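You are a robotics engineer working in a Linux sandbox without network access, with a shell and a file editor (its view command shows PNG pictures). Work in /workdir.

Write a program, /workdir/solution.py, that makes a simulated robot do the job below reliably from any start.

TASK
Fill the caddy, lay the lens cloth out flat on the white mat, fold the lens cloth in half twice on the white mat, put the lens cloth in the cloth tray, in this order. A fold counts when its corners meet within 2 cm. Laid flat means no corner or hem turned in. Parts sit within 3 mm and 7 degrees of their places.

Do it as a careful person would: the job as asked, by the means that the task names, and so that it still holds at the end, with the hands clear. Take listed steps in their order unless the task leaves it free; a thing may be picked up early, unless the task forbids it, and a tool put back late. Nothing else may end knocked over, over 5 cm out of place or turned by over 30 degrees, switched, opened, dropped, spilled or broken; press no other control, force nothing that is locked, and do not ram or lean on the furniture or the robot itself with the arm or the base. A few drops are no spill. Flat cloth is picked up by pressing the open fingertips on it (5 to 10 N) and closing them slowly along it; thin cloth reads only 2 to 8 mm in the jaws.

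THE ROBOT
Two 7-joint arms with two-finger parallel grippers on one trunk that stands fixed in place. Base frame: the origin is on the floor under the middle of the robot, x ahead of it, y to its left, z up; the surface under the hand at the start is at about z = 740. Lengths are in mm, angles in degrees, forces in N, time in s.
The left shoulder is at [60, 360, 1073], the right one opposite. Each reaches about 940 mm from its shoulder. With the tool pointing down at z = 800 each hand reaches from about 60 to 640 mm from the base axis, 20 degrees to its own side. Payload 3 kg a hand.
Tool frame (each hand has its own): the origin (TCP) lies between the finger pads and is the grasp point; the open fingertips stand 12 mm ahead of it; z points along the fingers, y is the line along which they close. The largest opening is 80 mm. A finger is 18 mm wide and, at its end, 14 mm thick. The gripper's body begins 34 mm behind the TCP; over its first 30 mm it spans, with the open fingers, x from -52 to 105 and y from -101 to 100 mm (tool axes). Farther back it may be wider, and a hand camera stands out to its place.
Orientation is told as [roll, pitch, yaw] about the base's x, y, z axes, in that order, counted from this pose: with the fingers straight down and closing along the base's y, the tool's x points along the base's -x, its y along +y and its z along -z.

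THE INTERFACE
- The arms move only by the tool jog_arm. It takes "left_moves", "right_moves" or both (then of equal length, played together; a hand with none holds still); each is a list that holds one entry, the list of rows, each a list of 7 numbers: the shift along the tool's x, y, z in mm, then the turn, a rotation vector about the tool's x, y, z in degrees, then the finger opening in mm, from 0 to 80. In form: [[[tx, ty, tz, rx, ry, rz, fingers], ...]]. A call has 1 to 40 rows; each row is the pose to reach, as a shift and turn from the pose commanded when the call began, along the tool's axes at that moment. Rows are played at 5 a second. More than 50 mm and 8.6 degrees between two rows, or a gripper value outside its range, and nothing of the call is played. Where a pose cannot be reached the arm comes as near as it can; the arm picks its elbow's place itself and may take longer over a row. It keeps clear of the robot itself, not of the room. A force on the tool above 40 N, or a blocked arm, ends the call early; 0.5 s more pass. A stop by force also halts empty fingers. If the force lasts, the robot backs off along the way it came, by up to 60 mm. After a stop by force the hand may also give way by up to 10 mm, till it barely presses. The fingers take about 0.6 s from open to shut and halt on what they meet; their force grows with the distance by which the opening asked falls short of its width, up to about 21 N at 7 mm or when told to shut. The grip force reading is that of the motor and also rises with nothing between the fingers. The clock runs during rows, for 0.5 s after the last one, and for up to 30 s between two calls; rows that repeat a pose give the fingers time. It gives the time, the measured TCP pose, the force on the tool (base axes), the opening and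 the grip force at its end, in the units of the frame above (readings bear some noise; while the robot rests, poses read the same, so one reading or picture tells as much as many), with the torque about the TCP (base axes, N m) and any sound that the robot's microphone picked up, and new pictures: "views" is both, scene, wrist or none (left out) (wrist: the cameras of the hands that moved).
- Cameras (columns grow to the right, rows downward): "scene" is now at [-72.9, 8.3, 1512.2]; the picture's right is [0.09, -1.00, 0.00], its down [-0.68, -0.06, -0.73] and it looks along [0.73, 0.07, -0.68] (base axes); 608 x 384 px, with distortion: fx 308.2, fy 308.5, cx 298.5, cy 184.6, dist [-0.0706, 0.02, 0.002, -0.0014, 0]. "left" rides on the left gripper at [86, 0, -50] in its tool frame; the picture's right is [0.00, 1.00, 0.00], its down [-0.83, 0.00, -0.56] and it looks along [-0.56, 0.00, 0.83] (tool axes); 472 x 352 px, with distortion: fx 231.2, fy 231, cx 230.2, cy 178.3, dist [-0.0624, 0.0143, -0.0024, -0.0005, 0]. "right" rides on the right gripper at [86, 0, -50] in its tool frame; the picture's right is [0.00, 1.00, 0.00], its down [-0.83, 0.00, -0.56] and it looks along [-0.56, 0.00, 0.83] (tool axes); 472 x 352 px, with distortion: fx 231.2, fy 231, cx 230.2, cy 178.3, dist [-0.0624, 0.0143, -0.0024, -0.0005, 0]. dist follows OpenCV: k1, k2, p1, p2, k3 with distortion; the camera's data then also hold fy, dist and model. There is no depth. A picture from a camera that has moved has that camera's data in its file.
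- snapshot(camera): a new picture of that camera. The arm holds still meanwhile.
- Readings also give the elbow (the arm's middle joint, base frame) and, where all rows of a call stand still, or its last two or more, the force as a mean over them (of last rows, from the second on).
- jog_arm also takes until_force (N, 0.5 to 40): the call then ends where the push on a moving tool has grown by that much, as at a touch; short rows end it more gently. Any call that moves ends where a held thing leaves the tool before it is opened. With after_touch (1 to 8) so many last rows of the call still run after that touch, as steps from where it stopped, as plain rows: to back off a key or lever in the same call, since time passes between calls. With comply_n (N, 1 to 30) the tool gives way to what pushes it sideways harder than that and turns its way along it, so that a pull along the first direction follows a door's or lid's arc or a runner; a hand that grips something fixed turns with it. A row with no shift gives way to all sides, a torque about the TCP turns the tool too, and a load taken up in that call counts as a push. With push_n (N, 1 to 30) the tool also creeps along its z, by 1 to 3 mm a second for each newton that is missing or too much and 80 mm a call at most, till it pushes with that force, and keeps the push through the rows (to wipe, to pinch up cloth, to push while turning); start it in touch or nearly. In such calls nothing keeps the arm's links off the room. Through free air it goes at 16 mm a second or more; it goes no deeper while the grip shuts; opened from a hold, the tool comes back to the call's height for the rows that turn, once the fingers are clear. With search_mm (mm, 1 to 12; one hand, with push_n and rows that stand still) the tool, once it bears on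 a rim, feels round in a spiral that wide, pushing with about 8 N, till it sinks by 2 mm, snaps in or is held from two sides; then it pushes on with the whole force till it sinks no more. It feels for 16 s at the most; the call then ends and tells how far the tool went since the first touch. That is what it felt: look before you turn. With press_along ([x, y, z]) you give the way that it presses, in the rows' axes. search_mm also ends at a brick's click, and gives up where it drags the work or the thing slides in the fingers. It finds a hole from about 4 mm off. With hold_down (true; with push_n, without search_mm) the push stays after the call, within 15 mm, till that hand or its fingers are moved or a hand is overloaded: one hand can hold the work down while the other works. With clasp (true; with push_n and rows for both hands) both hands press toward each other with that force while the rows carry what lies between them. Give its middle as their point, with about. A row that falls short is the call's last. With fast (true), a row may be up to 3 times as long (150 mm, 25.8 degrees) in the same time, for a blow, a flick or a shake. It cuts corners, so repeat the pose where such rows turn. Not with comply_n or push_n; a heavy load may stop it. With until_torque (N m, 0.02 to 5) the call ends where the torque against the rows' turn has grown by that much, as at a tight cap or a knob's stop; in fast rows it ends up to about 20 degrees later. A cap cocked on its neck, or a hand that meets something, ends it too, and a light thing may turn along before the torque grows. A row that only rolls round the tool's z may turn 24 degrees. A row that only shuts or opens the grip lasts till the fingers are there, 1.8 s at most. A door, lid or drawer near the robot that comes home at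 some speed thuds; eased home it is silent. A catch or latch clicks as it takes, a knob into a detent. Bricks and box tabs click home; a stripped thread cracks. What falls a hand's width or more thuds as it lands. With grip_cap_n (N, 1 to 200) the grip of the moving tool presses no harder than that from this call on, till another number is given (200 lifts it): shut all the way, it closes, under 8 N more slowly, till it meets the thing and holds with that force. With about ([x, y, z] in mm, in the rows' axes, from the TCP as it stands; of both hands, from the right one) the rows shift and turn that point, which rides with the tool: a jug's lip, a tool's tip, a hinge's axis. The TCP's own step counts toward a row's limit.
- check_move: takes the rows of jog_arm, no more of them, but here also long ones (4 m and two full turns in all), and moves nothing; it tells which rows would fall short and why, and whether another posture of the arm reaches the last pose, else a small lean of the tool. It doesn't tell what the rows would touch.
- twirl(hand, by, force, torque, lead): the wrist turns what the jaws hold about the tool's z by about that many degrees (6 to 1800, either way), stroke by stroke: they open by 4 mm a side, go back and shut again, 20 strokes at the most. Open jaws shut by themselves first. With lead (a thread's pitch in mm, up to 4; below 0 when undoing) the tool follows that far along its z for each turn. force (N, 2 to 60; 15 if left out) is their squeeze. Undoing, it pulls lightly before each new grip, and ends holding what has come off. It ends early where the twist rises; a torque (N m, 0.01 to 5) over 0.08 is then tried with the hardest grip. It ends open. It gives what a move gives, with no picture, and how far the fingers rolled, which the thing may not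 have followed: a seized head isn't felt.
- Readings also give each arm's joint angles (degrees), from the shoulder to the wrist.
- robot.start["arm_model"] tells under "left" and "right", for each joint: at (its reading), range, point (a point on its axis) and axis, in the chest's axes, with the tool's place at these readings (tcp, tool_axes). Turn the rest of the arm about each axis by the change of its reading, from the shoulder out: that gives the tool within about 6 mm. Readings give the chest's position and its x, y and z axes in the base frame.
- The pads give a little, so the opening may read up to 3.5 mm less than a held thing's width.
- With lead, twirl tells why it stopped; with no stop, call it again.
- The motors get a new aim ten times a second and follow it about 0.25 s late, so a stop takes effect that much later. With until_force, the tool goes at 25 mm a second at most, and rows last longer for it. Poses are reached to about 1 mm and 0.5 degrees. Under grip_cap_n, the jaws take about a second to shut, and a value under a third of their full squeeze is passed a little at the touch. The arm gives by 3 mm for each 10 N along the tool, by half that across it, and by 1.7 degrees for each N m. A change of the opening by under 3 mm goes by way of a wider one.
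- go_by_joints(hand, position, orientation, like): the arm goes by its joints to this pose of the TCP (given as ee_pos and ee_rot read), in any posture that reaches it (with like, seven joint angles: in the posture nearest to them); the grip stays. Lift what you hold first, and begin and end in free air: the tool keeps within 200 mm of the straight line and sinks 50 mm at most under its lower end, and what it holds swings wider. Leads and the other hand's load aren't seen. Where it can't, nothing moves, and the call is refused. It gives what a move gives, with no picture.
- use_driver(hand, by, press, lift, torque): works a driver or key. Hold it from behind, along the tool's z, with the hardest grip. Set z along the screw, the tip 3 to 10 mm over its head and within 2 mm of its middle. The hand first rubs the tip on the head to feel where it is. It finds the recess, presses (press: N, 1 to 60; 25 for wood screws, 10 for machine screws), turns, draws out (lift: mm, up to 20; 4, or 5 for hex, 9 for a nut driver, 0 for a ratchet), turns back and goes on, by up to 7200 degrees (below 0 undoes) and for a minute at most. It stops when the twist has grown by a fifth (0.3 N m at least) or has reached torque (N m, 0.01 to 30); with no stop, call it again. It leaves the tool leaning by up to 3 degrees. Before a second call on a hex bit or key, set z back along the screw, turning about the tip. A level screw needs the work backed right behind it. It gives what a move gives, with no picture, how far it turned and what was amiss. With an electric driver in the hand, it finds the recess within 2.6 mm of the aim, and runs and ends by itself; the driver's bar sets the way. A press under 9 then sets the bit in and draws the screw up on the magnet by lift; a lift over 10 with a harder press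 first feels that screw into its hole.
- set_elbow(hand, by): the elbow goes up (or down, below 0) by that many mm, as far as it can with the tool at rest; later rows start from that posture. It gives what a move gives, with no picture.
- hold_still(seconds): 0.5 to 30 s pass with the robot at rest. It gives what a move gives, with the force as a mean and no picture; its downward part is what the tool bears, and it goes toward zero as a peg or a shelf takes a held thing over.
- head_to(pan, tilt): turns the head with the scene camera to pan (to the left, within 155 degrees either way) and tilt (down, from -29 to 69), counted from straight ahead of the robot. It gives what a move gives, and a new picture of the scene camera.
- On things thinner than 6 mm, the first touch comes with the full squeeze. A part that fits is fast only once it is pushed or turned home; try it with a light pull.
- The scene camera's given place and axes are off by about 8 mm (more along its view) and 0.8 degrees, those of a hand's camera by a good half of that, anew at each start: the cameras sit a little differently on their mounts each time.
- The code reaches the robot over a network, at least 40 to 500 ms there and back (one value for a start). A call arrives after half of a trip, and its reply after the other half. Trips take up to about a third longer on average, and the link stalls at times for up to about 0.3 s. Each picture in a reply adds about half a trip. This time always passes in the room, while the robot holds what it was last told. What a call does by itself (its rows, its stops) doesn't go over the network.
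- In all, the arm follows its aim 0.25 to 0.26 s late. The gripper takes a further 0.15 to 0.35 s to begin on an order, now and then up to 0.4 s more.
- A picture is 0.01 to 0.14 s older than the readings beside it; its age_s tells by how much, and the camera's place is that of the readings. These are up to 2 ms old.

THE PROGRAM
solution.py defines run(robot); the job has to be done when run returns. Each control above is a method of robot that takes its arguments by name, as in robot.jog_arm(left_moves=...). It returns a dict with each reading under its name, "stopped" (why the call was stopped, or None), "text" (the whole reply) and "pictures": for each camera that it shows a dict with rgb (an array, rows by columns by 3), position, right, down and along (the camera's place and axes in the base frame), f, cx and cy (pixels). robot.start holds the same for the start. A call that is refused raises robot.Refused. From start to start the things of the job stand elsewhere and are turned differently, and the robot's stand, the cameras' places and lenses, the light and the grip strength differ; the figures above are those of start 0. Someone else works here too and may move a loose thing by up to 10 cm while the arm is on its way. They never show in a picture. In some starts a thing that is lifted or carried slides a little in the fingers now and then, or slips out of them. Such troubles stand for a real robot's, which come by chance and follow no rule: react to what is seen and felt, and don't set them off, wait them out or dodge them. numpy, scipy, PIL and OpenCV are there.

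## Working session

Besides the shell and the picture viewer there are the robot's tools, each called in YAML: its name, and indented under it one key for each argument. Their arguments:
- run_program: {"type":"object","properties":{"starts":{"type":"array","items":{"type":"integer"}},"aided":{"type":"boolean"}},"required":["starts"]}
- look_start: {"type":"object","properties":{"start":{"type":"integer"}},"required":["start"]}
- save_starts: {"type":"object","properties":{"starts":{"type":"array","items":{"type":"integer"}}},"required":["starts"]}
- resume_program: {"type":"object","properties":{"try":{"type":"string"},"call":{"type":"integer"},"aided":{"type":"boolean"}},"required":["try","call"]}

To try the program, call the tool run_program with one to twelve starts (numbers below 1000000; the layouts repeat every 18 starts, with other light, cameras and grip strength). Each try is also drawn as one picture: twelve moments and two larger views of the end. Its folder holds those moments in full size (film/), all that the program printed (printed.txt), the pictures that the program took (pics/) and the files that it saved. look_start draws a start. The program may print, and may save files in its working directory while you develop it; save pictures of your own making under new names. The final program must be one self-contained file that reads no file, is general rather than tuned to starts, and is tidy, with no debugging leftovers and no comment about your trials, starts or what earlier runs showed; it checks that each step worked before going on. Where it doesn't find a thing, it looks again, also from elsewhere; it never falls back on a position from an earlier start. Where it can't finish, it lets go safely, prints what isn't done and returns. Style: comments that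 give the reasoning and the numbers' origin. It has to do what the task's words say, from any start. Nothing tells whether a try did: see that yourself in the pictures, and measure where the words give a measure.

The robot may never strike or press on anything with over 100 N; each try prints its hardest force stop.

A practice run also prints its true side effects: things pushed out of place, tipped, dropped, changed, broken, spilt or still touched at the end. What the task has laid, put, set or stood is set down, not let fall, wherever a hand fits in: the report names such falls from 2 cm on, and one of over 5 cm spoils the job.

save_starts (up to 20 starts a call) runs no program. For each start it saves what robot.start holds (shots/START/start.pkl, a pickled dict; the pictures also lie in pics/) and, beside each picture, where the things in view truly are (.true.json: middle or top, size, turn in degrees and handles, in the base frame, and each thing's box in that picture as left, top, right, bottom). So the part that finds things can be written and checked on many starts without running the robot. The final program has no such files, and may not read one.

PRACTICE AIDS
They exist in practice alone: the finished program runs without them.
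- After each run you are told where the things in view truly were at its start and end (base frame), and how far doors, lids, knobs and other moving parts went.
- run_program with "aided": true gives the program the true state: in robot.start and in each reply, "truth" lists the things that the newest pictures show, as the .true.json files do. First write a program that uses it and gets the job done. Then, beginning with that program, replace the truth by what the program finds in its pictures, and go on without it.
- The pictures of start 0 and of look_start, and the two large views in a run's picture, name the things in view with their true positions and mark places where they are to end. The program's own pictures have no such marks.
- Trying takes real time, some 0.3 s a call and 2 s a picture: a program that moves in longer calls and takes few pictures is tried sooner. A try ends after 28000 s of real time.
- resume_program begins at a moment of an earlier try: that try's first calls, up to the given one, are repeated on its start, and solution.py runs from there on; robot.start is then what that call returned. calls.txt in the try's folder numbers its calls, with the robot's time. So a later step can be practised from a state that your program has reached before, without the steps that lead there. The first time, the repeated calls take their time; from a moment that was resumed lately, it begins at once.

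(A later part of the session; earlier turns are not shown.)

View /workdir/tmp/a.png

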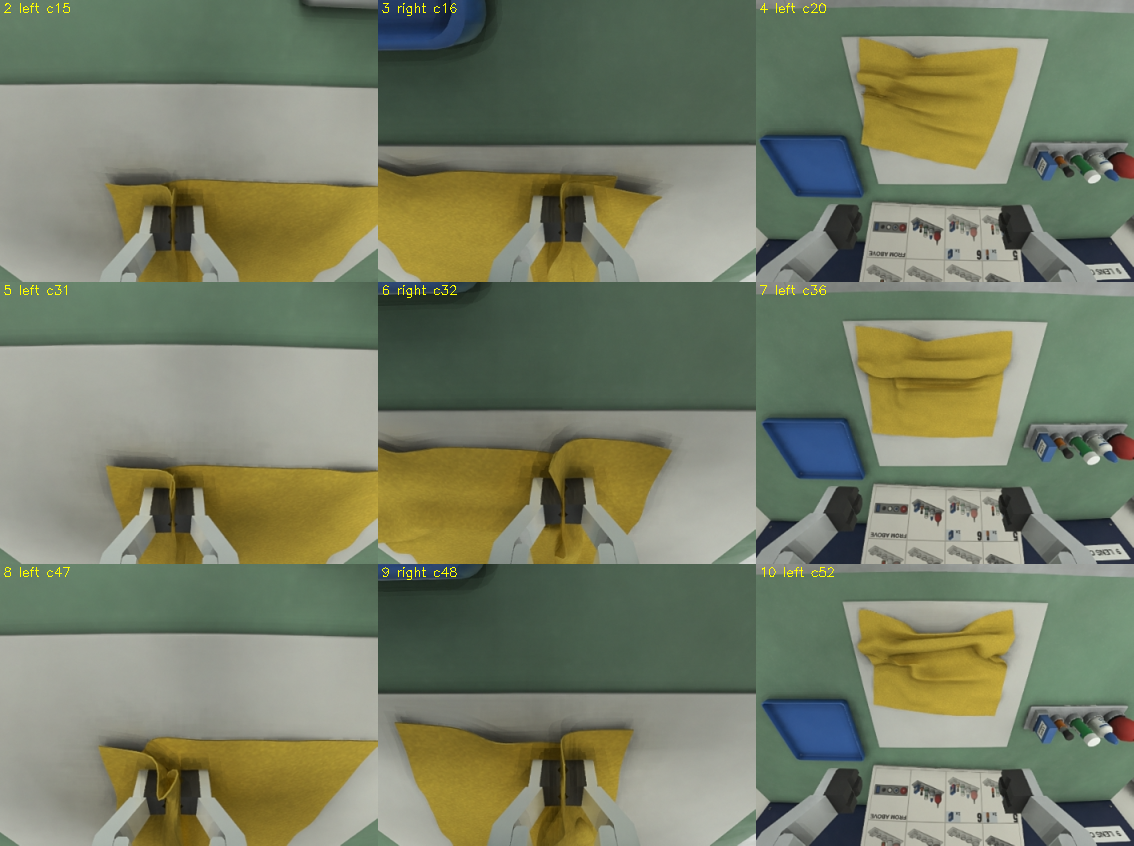

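```bash
cd /workdir; wc -l src/*.py dev/*.py | tail -50; ls runs | tail -20
```

```text
    28 dev/t_lie.py
    30 dev/t_parts.py
    21 dev/t_plan.py
    27 dev/t_slip.py
    14 dev/t_sw.py
    17 dev/t_tip.py
    10 dev/t_tray.py
    12 dev/tab.py
    16 dev/tops.py
     1 dev/v.py
    29 dev/x1.py
    24 dev/x10.py
    17 dev/x11.py
    16 dev/x12.py
    15 dev/x13.py
    15 dev/x14.py
    16 dev/x15.py
    24 dev/x16.py
    23 dev/x17.py
    19 dev/x18.py
    22 dev/x19.py
    23 dev/x2.py
    18 dev/x3.py
     9 dev/x4.py
    15 dev/x5.py
    16 dev/x6.py
    27 dev/x7.py
    19 dev/x8.py
    20 dev/x9.py
    54 dev/xs.py
    23 dev/y1.py
    54 dev/y10.py
    30 dev/y10lib.py
    63 dev/y11.py
    27 dev/y12.py
    34 dev/y13.py
    21 dev/y14.py
    21 dev/y15.py
    22 dev/y2.py
    19 dev/y3.py
    31 dev/y4.py
     6 dev/y5.py
    19 dev/y6.py
    42 dev/y7.py
    36 dev/y8.py
    36 dev/y9.py
    30 dev/z1.py
    36 dev/z2.py
    13 dev/z3.py
  3909 total
063_start16
064_start16
065_start16
066_start16
067_start16
068_start16
069_start16
070_start0
070_start1
070_start13
070_start14
070_start16
070_start2
070_start3
070_start6
071_start16
072_start16
073_start16
074_start16
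075_start16
```

```bash
cd /workdir; cat src/80_cloth.py
```

```text
# --------------------------------------------------------------------------------- handling the cloth

class Mishap(Exception):
    """A try that has come to nothing. The cloth is put down and taken as it then lies."""


class Handling:
    """The moves that all work on the cloth is made of."""

    EMPTY = 1.15        # shut jaws read up to 1.0, with cloth between them 1.5 or more
    HOVER = 900.0       # at this height the hand passes over the filled caddy

    def __init__(self, bench):
        self.bench, self.arms, self.mat = bench, bench.arms, bench.mat
        self.holding = set()
        # The flat cloth's place: 15 inside the mat's near edge for the reach, and 12 inside the side that is away
        # from the caddy.
        room = (self.mat.side - CLOTH_SIDE) / 2
        caddy_side = np.sign(bench.obstacles[:, 1].mean() - self.mat.middle[1])
        self.place = self.mat.middle + [15 - room, caddy_side * (12 - room)]
        self.near_hand = "left" if self.mat.middle[1] > 0 else "right"      # the one on the mat's side

    # ---- poses

    def fits(self, hand, p):
        """Whether the arm reaches the pose with room between the hand and the table, and the caddy."""
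        return (spare_reach(hand, p) >= 6 and palm_height(p) >= MAT_TOP + 6 and yaw_room(hand, p) >= -10
                and all(hand_gap(p, 60, self.bench.obstacles, part) >= 8 for part in (BODY, BRACKET)))

    def touching(self, hand, xy, yaws, z=CLOTH_TOP):
        """The most upright pose with both fingertips on the cloth at xy; None if there is none. It leans only about
        the line along which the fingers close, so that they press alike."""
        for lean, yaw in itertools.product(range(0, 39, 2), yaws):
            p = on_edge(xy, z, yaw, lean * heading(yaw) * np.sign(heading(yaw) @ outward(hand, xy)))
            if self.fits(hand, p):
                return p
        return None

    def far_yaws(self, hand, xy):
        """Camera outside, for work near by; else with the camera turned up, which lets the hand lean farthest."""
        return [-90 * SIDE[hand]] + [azimuth(outward(hand, xy)) - a * SIDE[hand] for a in (180, 160, 195, 140)]

    def facing(self, middle, gap, z, tilt=0.0, yaw=90.0):
        """Poses gap apart across the table, with each camera on the outside, where there is room for it."""
        return {h: within_reach(h, pose(middle + np.array([0, SIDE[h] * gap / 2]), z, -yaw * SIDE[h],
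                                        tilt * heading(-yaw * SIDE[h]))) for h in HANDS}

    def raised(self, hand, z=HOVER):
        return at_height(self.arms.aim[hand], max(self.arms.aim[hand][2], z))

    # ---- moves

    def carry(self, ways, **options):
        """Plays a move that has to run to its end, with the cloth still in the hands that hold it."""
        self.check(self.arms.move(ways, **options))

    def together(self, *stations, **options):
        self.carry({h: [s[h] for s in stations] for h in stations[0]}, **options)

    def check(self, done=True):
        empty = {h for h in self.holding if self.arms.width(h) < self.EMPTY}
        self.holding -= empty
        if empty or not done:
            raise Mishap("the cloth is not in the fingers" if empty else self.arms.reply["stopped"])

    def make_way(self, hand, xy):
        """Where the other hand waits while this one works at xy; nothing if it holds the cloth."""
        other = OTHER[hand]
        if other in self.holding:
            return {}
        return {other: pose((460, np.clip(xy[1] * SIDE[other] + 400, 150, 800) * SIDE[other]), 1030, -20 * SIDE[other])}

    def travel(self, goals, openings, slack=45.0):
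        """Takes the hands up and over to these poses. Hands that have worked side by side part before they turn."""
        apart = 110 * (dist(*(self.arms.aim[h][:3] for h in HANDS)) < 300)
        self.together({h: self.raised(h) for h in goals}, {h: shifted(self.raised(h), y=apart * SIDE[h]) for h in goals},
                      {h: (p, openings.get(h, 80)) for h, p in goals.items()}, rest=2)
        for hand in goals:
            self.arms.set_posture(hand, slack if hand in openings else 70)

    def come_down(self, poses, opening, short=7.0):
        """Brings the hands to just above these poses. Two hands take up their stance apart and then close in."""
        if any(p is None for p in poses.values()):
            raise Mishap("the cloth is out of reach")
        apart = 110 * (len(poses) - 1)
        stance = {h: shifted(at_height(p, self.HOVER + 30), y=apart * SIDE[h]) for h, p in poses.items()}
        self.travel({**self.make_way(*next(iter(poses.items()))), **stance}, dict.fromkeys(poses, opening),
                    15 if apart else 45)
        self.together({h: at_height(p, self.HOVER) for h, p in poses.items()},
                      {h: shifted(p, z=short + 33) for h, p in poses.items()}, rest=1)
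        # What earlier pushes have left between aim and readings is taken out before the last stretch.
        self.arms.sync(poses)
        self.together({h: shifted(p, z=short) for h, p in poses.items()}, step=20, rest=1)
        self.arms.sync(poses)
        if any(dist(self.arms.aim[h][:3], p[:3] + [0, 0, short]) > 8 for h, p in poses.items()):
            raise Mishap("the hands did not get to their places")

    def lift(self, hands, height, way=(0.0, 0.0), step=20.0):
        self.together({h: shifted(self.arms.aim[h], *way, height) for h in hands}, step=step, rest=1)
        self.arms.sync(hands)

    def pinch(self, takes, opening=60.0, force=7.5, shifts=None):
        """Presses the open fingertips on the cloth and closes them slowly along it; with an opening under 44 it
        would not rise between them. shifts: how far each hand moves meanwhile."""
        self.come_down(takes, opening)
        self.work_fingers(takes, [opening] * 6 + list(np.arange(opening - 4, 0, -4)) + [0, 0, 0], force, shifts)
        self.holding |= set(takes)
        self.check()

    def work_fingers(self, hands, openings, force, shifts=None):
        """Opens or closes the pressing fingers. They follow their orders two rows later than the hands do."""
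        arms = self.arms
        late = np.array(openings[:1] * 2 + openings[:-2])
        shares = (late - late[0]) / (late[-1] - late[0])
        rows = {h: [(shifted(arms.aim[h], *(share * shifts[h] if shifts else ())), w)
                    for share, w in zip(shares, openings)] for h in hands}
        # Thin cloth gliding into the jaws can read as a thing that has left them, which ends the call.
        for _ in range(3):
            if arms.play(rows, push_n=force):
                return
            if "left the tool" not in arms.reply["stopped"]:
                break
            first = min(np.argmin(abs(late - arms.width(h))) for h in hands)
            rows = {h: [(at_height(p, arms.aim[h][2]), w) for p, w in r[first:]] for h, r in rows.items()}
        raise Mishap(arms.reply["stopped"])

    def release(self, hands):
        self.holding -= set(hands)
        self.arms.grip({h: 48 for h in hands}, rows=2)
        self.lift(hands, 110, step=30)

    def put_down(self):
        """After a mishap: lays what a hand still holds on the mat, and raises the open hands."""
        arms = self.arms
        holders = [h for h in HANDS if arms.width(h) >= self.EMPTY and h in self.holding]
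        holder = holders[0] if holders and max(arms.aim[h][2] for h in holders) > MAT_TOP + 60 else None
        self.holding = set()
        free = [h for h in HANDS if h != holder]
        arms.grip({h: max(arms.opening[h], 48) for h in free}, rows=2)
        arms.move({h: [self.raised(h), shifted(self.raised(h), y=120 * SIDE[h])] for h in free}, step=30, rest=1)
        arms.sync(HANDS)
        if holder:
            self.bench.park(*free)
            way = [within_reach(holder, pose(self.place + [x, 0], z, -90 * SIDE[holder]))
                   for x, z in ((20, max(arms.aim[holder][2], 1000)), (20, 900), (-50, MAT_TOP + 45))]
            arms.go(holder, *way, step=30)
            arms.grip({holder: 70}, rows=2)
            arms.go(holder, self.raised(holder), step=30)

    # ---- looking

    def view_from_above(self, hand, xy, yaw=0.0):
        """The camera stands 340 over the table, and the whole flat cloth shows clear of the fingers."""
        over = within_reach(hand, pose(xy - 90 * heading(yaw), 1030, yaw))
        self.travel({**self.make_way(hand, xy), hand: over}, {hand: 80})
        return self.bench.look(hand)

    def find(self, near):
        """The cloth's outline from straight above. If it is not near that place, the head and the hands look round."""
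        def places():
            yield near
            self.bench.park(*HANDS)
            from_head = Shape(self.bench.look("scene"))
            if from_head.found:
                yield from_head.middle
            yield from (self.mat.middle + [-60, aside] for aside in (0, -300, 300, -550))

        for xy in places():
            for _ in range(3):
                shape = Shape(self.view_from_above("right" if xy[1] < 0 else "left", xy))
                if not shape.found or shape.whole and dist(shape.middle, xy) < 90:
                    break
                xy = shape.middle - [25 * (not shape.whole), 0]
            if shape.found:
                return shape
        raise Trouble("the lens cloth was not found")


class Spreading(Handling):
    """Lays the cloth out flat.

    The lowest point of a hanging cloth is a corner, and the lowest point under that one is the opposite corner. Held
    by both, the cloth is laid down as a triangle, whose tip is a neighbour of either. Hung from two neighbours it
    opens out. It is laid down away from the robot; the hem that trails comes to lie flat, the one that is held
    does not. So it is taken up once more, neatly, by the corners of the flat hem and laid toward the robot.
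    """

    FLAP = 56.0         # a hem is pinched this far in, so that 26 of it hang below the fingertips

    def __init__(self, bench):
        super().__init__(bench)
        self.relays = 0

    def spread(self, shape):
        """One step toward a flat cloth, chosen by how it lies. Gives where it lies then."""
        self.relays += 1
        for left, right, inward in sorted(shape.hems(), key=lambda hem: -hem[2][0]) if self.relays <= 4 else ():
            takes = self.hem_grips(left, right, inward)
            if abs(inward[0]) > 0.8 and all(p is not None for p in takes.values()):
                gap = self.take_hem(takes, inward)
                return self.lay_home(gap) if inward[0] > 0 else self.lay_away(gap, CLOTH_SIDE - self.FLAP - 18)
        self.relays = 0
        return self.lay_away(self.hold_neighbours(self.hold_diagonal(self.gather(shape))) - 4, CLOTH_SIDE - 25)

    def gather(self, shape):
        """Takes hold of the cloth where it is broad, away from the table's edge. Gives the hand."""
        scores = (np.minimum(shape.depth, 30) + np.minimum(shape.grid.xy[..., 0], 700) / 50)[shape.mask]
        for xy in shape.points[np.argsort(-scores)[::25][:60]]:
            hand = "right" if xy[1] < 60 else "left"
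            take = self.touching(hand, xy, self.far_yaws(hand, xy), CLOTH_TOP + 4)
            if take is not None:
                self.pinch({hand: take}, opening=64, force=5)
                self.lift([hand], 80, step=15)
                return hand
        raise Trouble("the lens cloth is out of reach")

    def take_lowest(self, holder):
        """The other hand takes the lowest point from the side; both end level with each other."""
        arms, hand = self.arms, OTHER[holder]
        # Between the shoulders, but over the mat, should the cloth slip.
        spot = np.array([self.mat.middle[0] - 90, np.clip(0, self.mat.middle[1] - 120, self.mat.middle[1] + 20)])
        top = self.facing(spot, 0, 1230, 15)[holder]

        def aside(point, back):
            # With the fingers nearly level, the palm stays clear of the cloth above the tip.
            return pose(point[:2] + [0, back * SIDE[hand]], point[2], -90 * SIDE[hand], (0, -80 * SIDE[hand]))

        self.carry({holder: [within_reach(holder, at_height(arms.aim[holder], 1170)), top],
                    hand: [(self.raised(hand, 1030), 80), aside(lifted(spot, 1010), 210)]}, rest=4)
        grip = None
        for _ in range(3):
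            # The head sees how far the tip is from the hand, the hand's camera the rest: from afar, then close up.
            for back in (210, 110)[grip is not None:]:
                if grip is not None:
                    self.carry({hand: [(aside(grip + [0, 0, 10], back), 80)]}, step=30, rest=3)
                found = hanging_tip([self.bench.look("scene"), self.bench.look(hand)], top)
                if found is None or not self.fits(hand, aside(found[1], 60)):
                    raise Mishap("the hanging cloth's tip was not seen")
                grip = found[1]
            self.carry({hand: [aside(grip, 60), aside(grip, -2)]}, step=25, rest=1)
            arms.grip({hand: 0}, rows=2)
            if arms.width(hand) >= self.EMPTY:
                break
        self.holding.add(hand)
        self.check()
        # On an arc, so that the hands keep their distance.
        gap = np.clip(dist(top[:3], grip) - 25, 170, 320)
        ends = self.facing(spot, gap, 1120, 20)
        vias = {h: (arms.aim[h] + ends[h]) / 2 for h in HANDS}
        between = vias[hand][:3] - vias[holder][:3]
        wider = unit(between) * (gap - np.linalg.norm(between)) / 2
        self.together({hand: shifted(vias[hand], *wider), holder: shifted(vias[holder], *-wider)}, ends, step=35)

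    def drop_end(self, hand):
        self.holding.discard(hand)
        self.arms.grip({hand: 80}, rows=2)
        self.carry({hand: [shifted(self.arms.aim[hand], y=110 * SIDE[hand], z=20)]})

    def stretch(self, most):
        """Draws the hands apart till the cloth between them is taut, and gives their distance then."""
        left, right = (self.arms.aim[h] for h in HANDS)
        step = unit(left[:3] - right[:3]) * (most - dist(left[:3], right[:3])) / 2
        taut = not self.arms.move({"left": [shifted(left, *step)], "right": [shifted(right, *-step)]},
                                  step=2.5, until_force=2.5)
        self.check()
        return dist(*(self.arms.aim[h][:3] for h in HANDS)) if taut else np.inf

    def hold_diagonal(self, holder):
        """Gives the distance between the grips: near opposite corners they are 355 to 380 apart, else under 325."""
        self.take_lowest(holder)
        for _ in range(3):
            self.drop_end(holder)
            holder = OTHER[holder]
            self.take_lowest(holder)
            gap = self.stretch(410)
            if 335 < gap < np.inf:
                return gap
        raise Mishap("no two opposite corners were found")

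    def lay_triangle(self, gap, end):
        """Lays the hanging cloth down while drawing it toward the robot. Its lower edge has to meet the mat at a
        flat angle, or it would be rolled under."""
        stations = ((255, 245), (255, 213), (195, 180), (25, 45), (0, 24))
        self.together(*[self.facing(end + [x, 0], gap, MAT_TOP + z, 8) for x, z in stations], step=30, rest=1)

    def hold_neighbours(self, gap):
        """From the diagonal hold: lays the triangle, and one hand changes over to the upper layer's tip."""
        hand, holder = self.near_hand, OTHER[self.near_hand]
        middle = np.array([self.mat.middle[0] - 140, np.clip(0, self.place[1] - 80, self.place[1] + 80)])
        self.lay_triangle(gap - 6, middle)
        self.release([hand])
        shape = Shape(self.view_from_above(hand, middle + [90, 20 * SIDE[hand]], -80 * SIDE[hand]))
        if shape.share < 0.3:
            raise Mishap("the cloth does not lie as a triangle")
        tip = shape.rim[shape.rim[:, 0] > shape.rim[:, 0].max() - 5].mean(0)
        to_free, to_held = (unit(middle + [0, SIDE[h] * gap / 2] - tip) for h in (hand, holder))
        take = self.touching(hand, tip + 52 * to_free + 30 * to_held, [azimuth(to_held)])
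        self.pinch({hand: take})
        self.lift([hand], 30, 20 * to_held)
        self.together(self.facing(middle + [60, 40 * SIDE[holder]], 200, 900, 15),
                      self.facing(middle + [40, 0], 200, 1090, 15), step=30, rest=1)
        self.arms.sync(HANDS)
        gap = self.stretch(300)
        if gap == np.inf:
            raise Mishap("the hands do not hold one hem")
        return gap

    def hem_grips(self, left, right, inward):
        """Pinches along a hem, 18 from the sides, where both fingertips are wholly on the cloth."""
        along = unit(right - left)
        return {h: self.touching(h, corner + self.FLAP * inward + 18 * SIDE[h] * along, [azimuth(along) + 90 - 90 * SIDE[h]])
                for h, corner in zip(HANDS, (left, right))}

    def take_hem(self, takes, inward):
        """Lifts the cloth by a hem wherever that lies. Gives the distance between the grips."""
        self.pinch(takes)
        gap = dist(*(p[:2] + TIP * axes(p)[:2, 2] for p in takes.values()))
        self.lift(HANDS, 80, 40 * inward)
        self.together(self.facing([self.place[0] - 60, self.place[1]], gap, 1040, 10), step=35)
        return gap

    def lay_away(self, gap, depth):
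        """Lays the cloth, which hangs depth low, away from the robot, with the trailing hem 25 inside the mat."""
        start = self.mat.middle + [25 - self.mat.side / 2, 0]

        def station(x, z, tilt=10):
            return self.facing(start + [x, 0], gap, MAT_TOP + z, tilt)

        end = next((x for x in range(220, 150, -5) if all(self.fits(*pair) for pair in station(x, 45, 5).items())), 150)
        self.together(station(0, depth + 45), rest=3)
        self.together(station(0, depth + 8), station(60, depth - 25), station(end - 15, 100), station(end, 45, 5),
                      step=30, rest=1)
        self.release(HANDS)
        return start + [110, 0]

    def lay_home(self, gap, retreat=40.0, high=72.0, force=5.0):
        """Lays the cloth in its place. Both hems have to trail as they touch down: the far one while the hands come
        toward the robot, the flap while they go back again. The slack that this leaves is then drawn out."""
        depth = CLOTH_SIDE - self.FLAP - 30 + TIP

        def station(x, z):
            return self.facing([x, self.place[1]], gap, MAT_TOP + z)

        far = self.place[0] + CLOTH_SIDE / 2
        far += next((x for x in range(25, -10, -5) if all(self.fits(*pair) for pair in station(far + x, depth).items())), -10)
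        turn = far - depth + 12
        self.together(station(far, depth + 40), step=30, rest=4)
        self.together(station(far, depth + 6), station(far - 50, depth - 28), station(turn, high), step=20, rest=2)
        self.together(station(turn + retreat * 0.3, 50), station(turn + retreat, 17), step=10, rest=1)
        self.holding = set()
        self.arms.sync(HANDS)
        # The outer fingertip takes the flap along as the hand opens, then both slide on.
        end = self.place[0] - CLOTH_SIDE / 2 + self.FLAP - turn - retreat
        rows = [(0, 0)] * 3 + [(-max(w - 16, 0) / 2, w) for w in range(6, 61, 6)]
        rows += [(x, 60) for x in np.linspace(-26, end, 12)] + [(end, 60)]
        self.check(self.arms.play({h: [(shifted(self.arms.aim[h], x), w) for x, w in rows] for h in HANDS}, push_n=force))
        self.lift(HANDS, 60, step=25)
        return self.place
```

```bash
cd /workdir; cat src/85_fold.py src/99_main.py
```

```text
class Folding(Spreading):
    """Folds the flat cloth twice and puts it in the tray.

    For a fold both hands pinch the middle line and lift it, so that the halves hang side by side and their ends meet
    by their own weight. Then they are laid down together.
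    """

    # For laying halves 140 long: how far the fingertips are short of their goal, how high, and how far they trail
    # the hand. Trailing fingers hold the crease as it is going to lie, which keeps the layers in line.
    LAYING = ((180, 156, 22), (180, 124, 22), (120, 91, 22), (25, 31, 8), (0, 8, 0))
    CREASE = 24.0       # the crease comes to lie this far beyond the fingertips

    def __init__(self, bench):
        super().__init__(bench)
        self.tray_hand = "right" if bench.tray.middle[1] < self.mat.middle[1] else "left"
        self.home = None                            # where the tray belongs, while it stands beside the mat
        self.wall = -90 * SIDE[self.tray_hand]      # about the way that its wall on the mat's side faces

    def run(self):
        """Goes on from how the cloth is seen to lie. A step that has spoilt it leads back to spreading."""
        stages = ((None, self.spread), (self.is_flat, self.fold_first), (self.is_halved, self.fold_second),
                  (self.is_quartered, self.stow), (self.is_stowed, None))
        stage, near = 0, Shape(self.bench.first_views[0])
        near = near.middle if near.found else self.place
        for _ in range(40):
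            try:
                shape = self.find(near)
                near = shape.middle
                stage = next((s for s in (stage + 1, stage) if s and stages[s][0](shape)), 0)
                if stages[stage][1] is None:
                    return self.return_tray()
                near = stages[stage][1](shape)
            except Mishap:
                near = self.place if self.holding else near
                self.put_down()
        raise Trouble("the cloth would not lie as it should")

    def on_mat(self, shape):
        return self.mat.beyond(shape.rim).max() < 1

    def is_flat(self, shape):
        return (self.on_mat(shape) and shape.is_oblong(272, 292, 0.94) and shape.blunt() < 22
                and abs(shape.turn - self.mat.turn) < 8 and shape.middle[0] < self.place[0] + 20)

    def is_halved(self, shape):
        return self.on_mat(shape) and shape.is_oblong((130, 268), (154, 292), 0.9) and abs(shape.turn) < 12

    def is_quartered(self, shape):
        return self.on_mat(shape) and shape.is_oblong(130, 158, 0.85) and abs(shape.turn) < 20

    def is_stowed(self, shape):
        return self.bench.tray.beyond(shape.rim).max() < 8 and shape.is_oblong(120, 172, 0.78)

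    # ---- folding

    def laying(self, takes, middle, turn, end, way):
        """The stations from the pinch at middle to the end of the laying; the cloth is set square on the way."""
        pivot = lifted(middle, CLOTH_TOP)
        return [{h: shifted(tipped(spun(p, middle, self.mat.turn - turn), pivot, way, trail),
                            *(end - middle - back * way), height) for h, p in takes.items()}
                for back, height, trail in self.LAYING]

    def lay_ridge(self, stations, way):
        """Lifts the pinched line and lays it. The hands move on as they open, which tips the crease over flat."""
        self.lift(HANDS, 50, step=15)
        self.together({h: shifted(self.arms.aim[h], z=115) for h in HANDS}, step=20, rest=2)
        self.together(stations[0], step=25, turn=4, rest=3)
        self.together(*stations[1:], step=20, turn=4, rest=1)
        self.holding = set()
        steps = ((0, 10), (0, 20), (8, 30), (18, 40), (28, 50), (38, 50), (45, 50), (45, 50))
        self.arms.play({h: [(shifted(p, *(on * way)), opening) for on, opening in steps] for h, p in stations[-1].items()})
        self.lift(HANDS, 100, step=30)

    def fold_first(self, shape):
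        """Folds along the line across the table, by a pinch 22 inside either side hem."""
        spans = {h: shape.span(heading(shape.turn), SIDE[h] * (shape.size[1] / 2 - 22)) for h in HANDS}
        middle = shape.at(np.mean(list(spans.values())), 0)
        ends = shape.span(heading(shape.turn + 90))
        takes = {h: self.touching(h, middle + (hem - 22 * SIDE[h]) * heading(shape.turn + 90), [shape.turn - 90 * SIDE[h]])
                 for h, hem in zip(("right", "left"), ends)}
        self.pinch(takes, opening=62)
        # The crease goes 12 inside the mat's near edge, for the far hand's reach in the second fold.
        way = -heading(self.mat.turn)
        end = np.array([self.mat.middle[0] - self.mat.side / 2 + 12 + self.CREASE, self.place[1]])
        self.lay_ridge(self.laying(takes, middle, shape.turn, end, way), way)
        return end + [CLOTH_SIDE / 4 - self.CREASE, 0]

    def fold_second(self, shape):
        """Folds the strip along the line ahead, with both layers in each hand.

        Fingertips move only the layer that they touch. So one hand pinches on the very crease, where the layers are
        one. At the other end the upper hem is first slid back, and the fingertips then come down on both hems.
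        """
        arms, far, near = self.arms, self.near_hand, OTHER[self.near_hand]
        ahead, left = heading(shape.turn), heading(shape.turn + 90)
        way = heading(self.mat.turn + 90) * SIDE[self.tray_hand]        # the crease is to face the tray
        aside = shape.span(left).mean()
        middle, (crease, hem) = shape.at(0, aside), shape.span(ahead, aside)
        # The half that comes to lie below goes the long way round the bend at the fingertips, the more so where the
        # first crease makes the cloth thick. The pinches are set back by half of what it loses.
        near_line, far_line = middle - 6 * way, middle - 3 * way

        # The near hand leans back by 38, camera up, to leave room for the other's palm.
        def near_at(x):
            return on_edge(near_line + x * ahead, CLOTH_TOP, shape.turn - 180 * SIDE[near], 38 * ahead)

        def far_at(x, lean):
            return on_edge(far_line + x * ahead, CLOTH_TOP, shape.turn - 180 * SIDE[far], -lean * ahead)

        takes = {near: near_at(crease + 4), far: far_at(hem - 7, 14)}
        self.come_down({near: takes[near], far: far_at(hem + 9, 1)}, 62, short=5)
        arms.play({near: [(arms.aim[near], 62)] * 6}, push_n=7.5, press_along=(-axes(takes[near])[2]).tolist())
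        slide = [(9, 1)] * 6 + [(5, 1), (1, 1), (-3, 1), (-7, 1), (-7, 1), (-7, 4), (-7, 7), (-7, 10)] + [(-7, 14)] * 3
        offset = arms.aim[far] - far_at(hem + 9, 1)
        self.check(arms.play({far: [(far_at(hem + x, lean) + offset, 62) for x, lean in slide]}, push_n=6))
        # Thin cloth gliding into the jaws can read as a thing that has left them, which ends the call.
        if not arms.play({h: [(arms.aim[h], w) for w in [*range(58, 0, -4), 0, 0, 0]] for h in HANDS}):
            arms.grip({h: 0 for h in HANDS}, rows=2)
        self.holding = set(HANDS)
        self.check()
        # Ending 15 past the mat's middle, the hems touch down just on the mat.
        for on in sorted(range(-35, 130, 10), key=lambda on: abs(on - 15)):
            end = np.array([middle[0], self.mat.middle[1]]) + on * way
            stations = self.laying(takes, middle, shape.turn, end, way)
            if all(self.fits(h, p) and self.fits(h, shifted(p, *(45 * way))) for s in stations for h, p in s.items()):
                break
        self.lay_ridge(stations, way)
        return end + (self.CREASE - CLOTH_SIDE / 4) * way

    # ---- to the tray

    TRAIL = 100.0       # the towed cloth turns like a trailer whose axle is this far behind the grip
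    BITE = 10.0         # the fingers close this far behind the corner's tip

    def stow(self, shape):
        """Draws the cloth low over the table into the tray, by the corner where both creases meet. All layers are one
        there; any other grip shifts them, and hanging from one hand the cloth would lose its shape.

        That corner ends up at the tray's far side, which is out of reach where the tray stands. So the tray is first
        slid up beside the mat, with its diagonal along the way that the cloth comes.
        """
        hand = self.tray_hand
        if self.home is None:
            self.home = self.find_tray(self.bench.tray.middle)
            # 8 clear of the mat, and whole on the table.
            station = self.mat.middle + [-80, SIDE[hand] * ((self.mat.side + TRAY_SIDE * 2 ** 0.5) / 2 + 8)]
            self.slide_tray(station, azimuth(self.closed_corner(shape)[0] - station) + 45 * SIDE[hand])
            return shape.middle
        tray = self.bench.tray
        grip, facing = self.closed_corner(shape)
        self.come_down({hand: on_edge(grip, MAT_TOP + 3, facing - 180 * SIDE[hand], (0, 0))}, 76, short=0)
        # Without pressing: the fingers push both creases inward, and the corner rises between them.
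        self.arms.play({hand: [(self.arms.aim[hand], w) for w in [*range(72, 0, -4), 0, 0, 0]]})
        self.holding.add(hand)
        self.check()
        entry = tray.turn + 45 + 90 * round((azimuth(tray.middle - grip) - tray.turn - 45) / 90)
        end = tray.middle + (dist(grip, shape.middle) + 3) * heading(entry)
        self.carry({hand: self.towing(grip, facing, end, entry)}, step=20, turn=6, rest=1)
        self.holding = set()
        self.arms.play({hand: [(self.arms.aim[hand], w) for w in (8, 16, 24, 32, 40, 40)]})
        self.lift([hand], 80)
        return tray.middle

    def closed_corner(self, shape):
        """Where to grip it, and the way that it points."""
        facing = shape.turn + 135 * SIDE[self.tray_hand]
        out = heading(facing)
        along = shape.rim @ out
        tip = shape.rim[along > along.max() - 8].mean(0)
        return tip + (along.max() - tip @ out - self.BITE) * out, facing

    def towing(self, grip, facing, end, entry):
        """Poses along a curve. The hand turns just as the cloth does: a twist would fan the layers out."""
        t = np.linspace(0, 1, 60)[:, None]
        points = grip, grip + 20 * heading(facing), end - 0.6 * dist(grip, end) * heading(entry), end
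        curve = sum(k * (1 - t) ** (3 - i) * t ** i * p for i, (k, p) in enumerate(zip((1, 3, 3, 1), points)))
        gone = np.r_[0, np.cumsum(np.linalg.norm(np.diff(curve, axis=0), axis=1))]
        way, axle = [], grip - self.TRAIL * heading(facing)
        for s in np.linspace(0, gone[-1], int(gone[-1] / 14) + 2)[1:]:
            xy = np.array([np.interp(s, gone, c) for c in curve.T])
            axle = xy - self.TRAIL * unit(xy - axle)
            # The corner passes 25 over the rim, and comes down once the cloth's middle is in.
            z = np.interp(gone[-1] - s, (0, 10, 70, 230, 290), TRAY_RIM + np.array([-10, -6, 25, 25, 0]))
            yaw = facing + wrap(azimuth(xy - axle) - facing) - 180 * SIDE[self.tray_hand]
            way.append(on_edge(xy, min(z, MAT_TOP + 6 + s / 2), yaw, (0, 0)))
        return way

    def find_tray(self, near):
        """The tray is loose, so it is looked for anew each time."""
        for offset in ((0, 0), (-100, 120), (-100, -120)):
            xy = near + offset
            for _ in range(2):
                view = self.view_from_above(self.tray_hand, xy)
                rough = find_tray([view])
                if rough is None:
                    break
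                xy, tray = rough.middle, fit_tray(view, rough)
                if tray is not None:
                    self.bench.tray = tray
                    return tray
        raise Trouble("the cloth tray was not found")

    def slide_tray(self, middle, facing):
        """Slides the tray by its wall on the mat's side, till that wall faces this way."""
        arms, hand, side = self.arms, self.tray_hand, SIDE[self.tray_hand]
        for _ in range(3):
            tray = self.bench.tray
            now = self.wall + wrap(tray.turn - self.wall, 90)
            if dist(tray.middle, middle) < 15 and abs(now - facing) < 6:
                return

            # Near the wall's end, for the reach, and high enough to clear a cloth on the floor.
            def holds(at, facing, lean):
                along = facing - 90 * side
                xy = at + (TRAY_SIDE / 2 - 1.5) * heading(facing) + 40 * heading(along)
                return on_edge(xy, TRAY_RIM - 10, along, -lean * heading(along))

            lean = next((lean for lean in range(0, 39, 2) if all(spare_reach(hand, holds(*place, lean)) > 8
                                                                 for place in ((tray.middle, now), (middle, facing)))), None)
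            if lean is None:
                raise Trouble("the cloth tray is out of reach")
            self.come_down({hand: holds(tray.middle, now, lean)}, 20, short=0)
            arms.grip({hand: 0})
            if arms.width(hand) >= self.EMPTY:
                arms.go(hand, *[shifted(holds(tray.middle + share * (middle - tray.middle), now + share * (facing - now),
                                              lean), z=1) for share in np.linspace(0, 1, 12)], step=20, turn=5, rest=1)
                self.wall = facing
            arms.grip({hand: 16}, rows=2)
            self.lift([hand], 60)
            self.find_tray(middle)
        raise Trouble("the cloth tray would not slide")

    def return_tray(self):
        if self.home is not None:
            side = SIDE[self.tray_hand]
            self.slide_tray(self.home.middle, wrap(self.home.turn, 90) - 90 * side)
            self.home = None


def run(robot):
    bench, undone = Bench(robot), "filling the caddy, and all work on the lens cloth"
    try:
        bench.survey()
        Filling(bench).run()
        undone = "laying out, folding and stowing the lens cloth"
        Folding(bench).run()
    except (Trouble, robot.Refused) as trouble:
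        print(f"Not done: {undone} ({trouble}).")
    bench.park(*HANDS)
```

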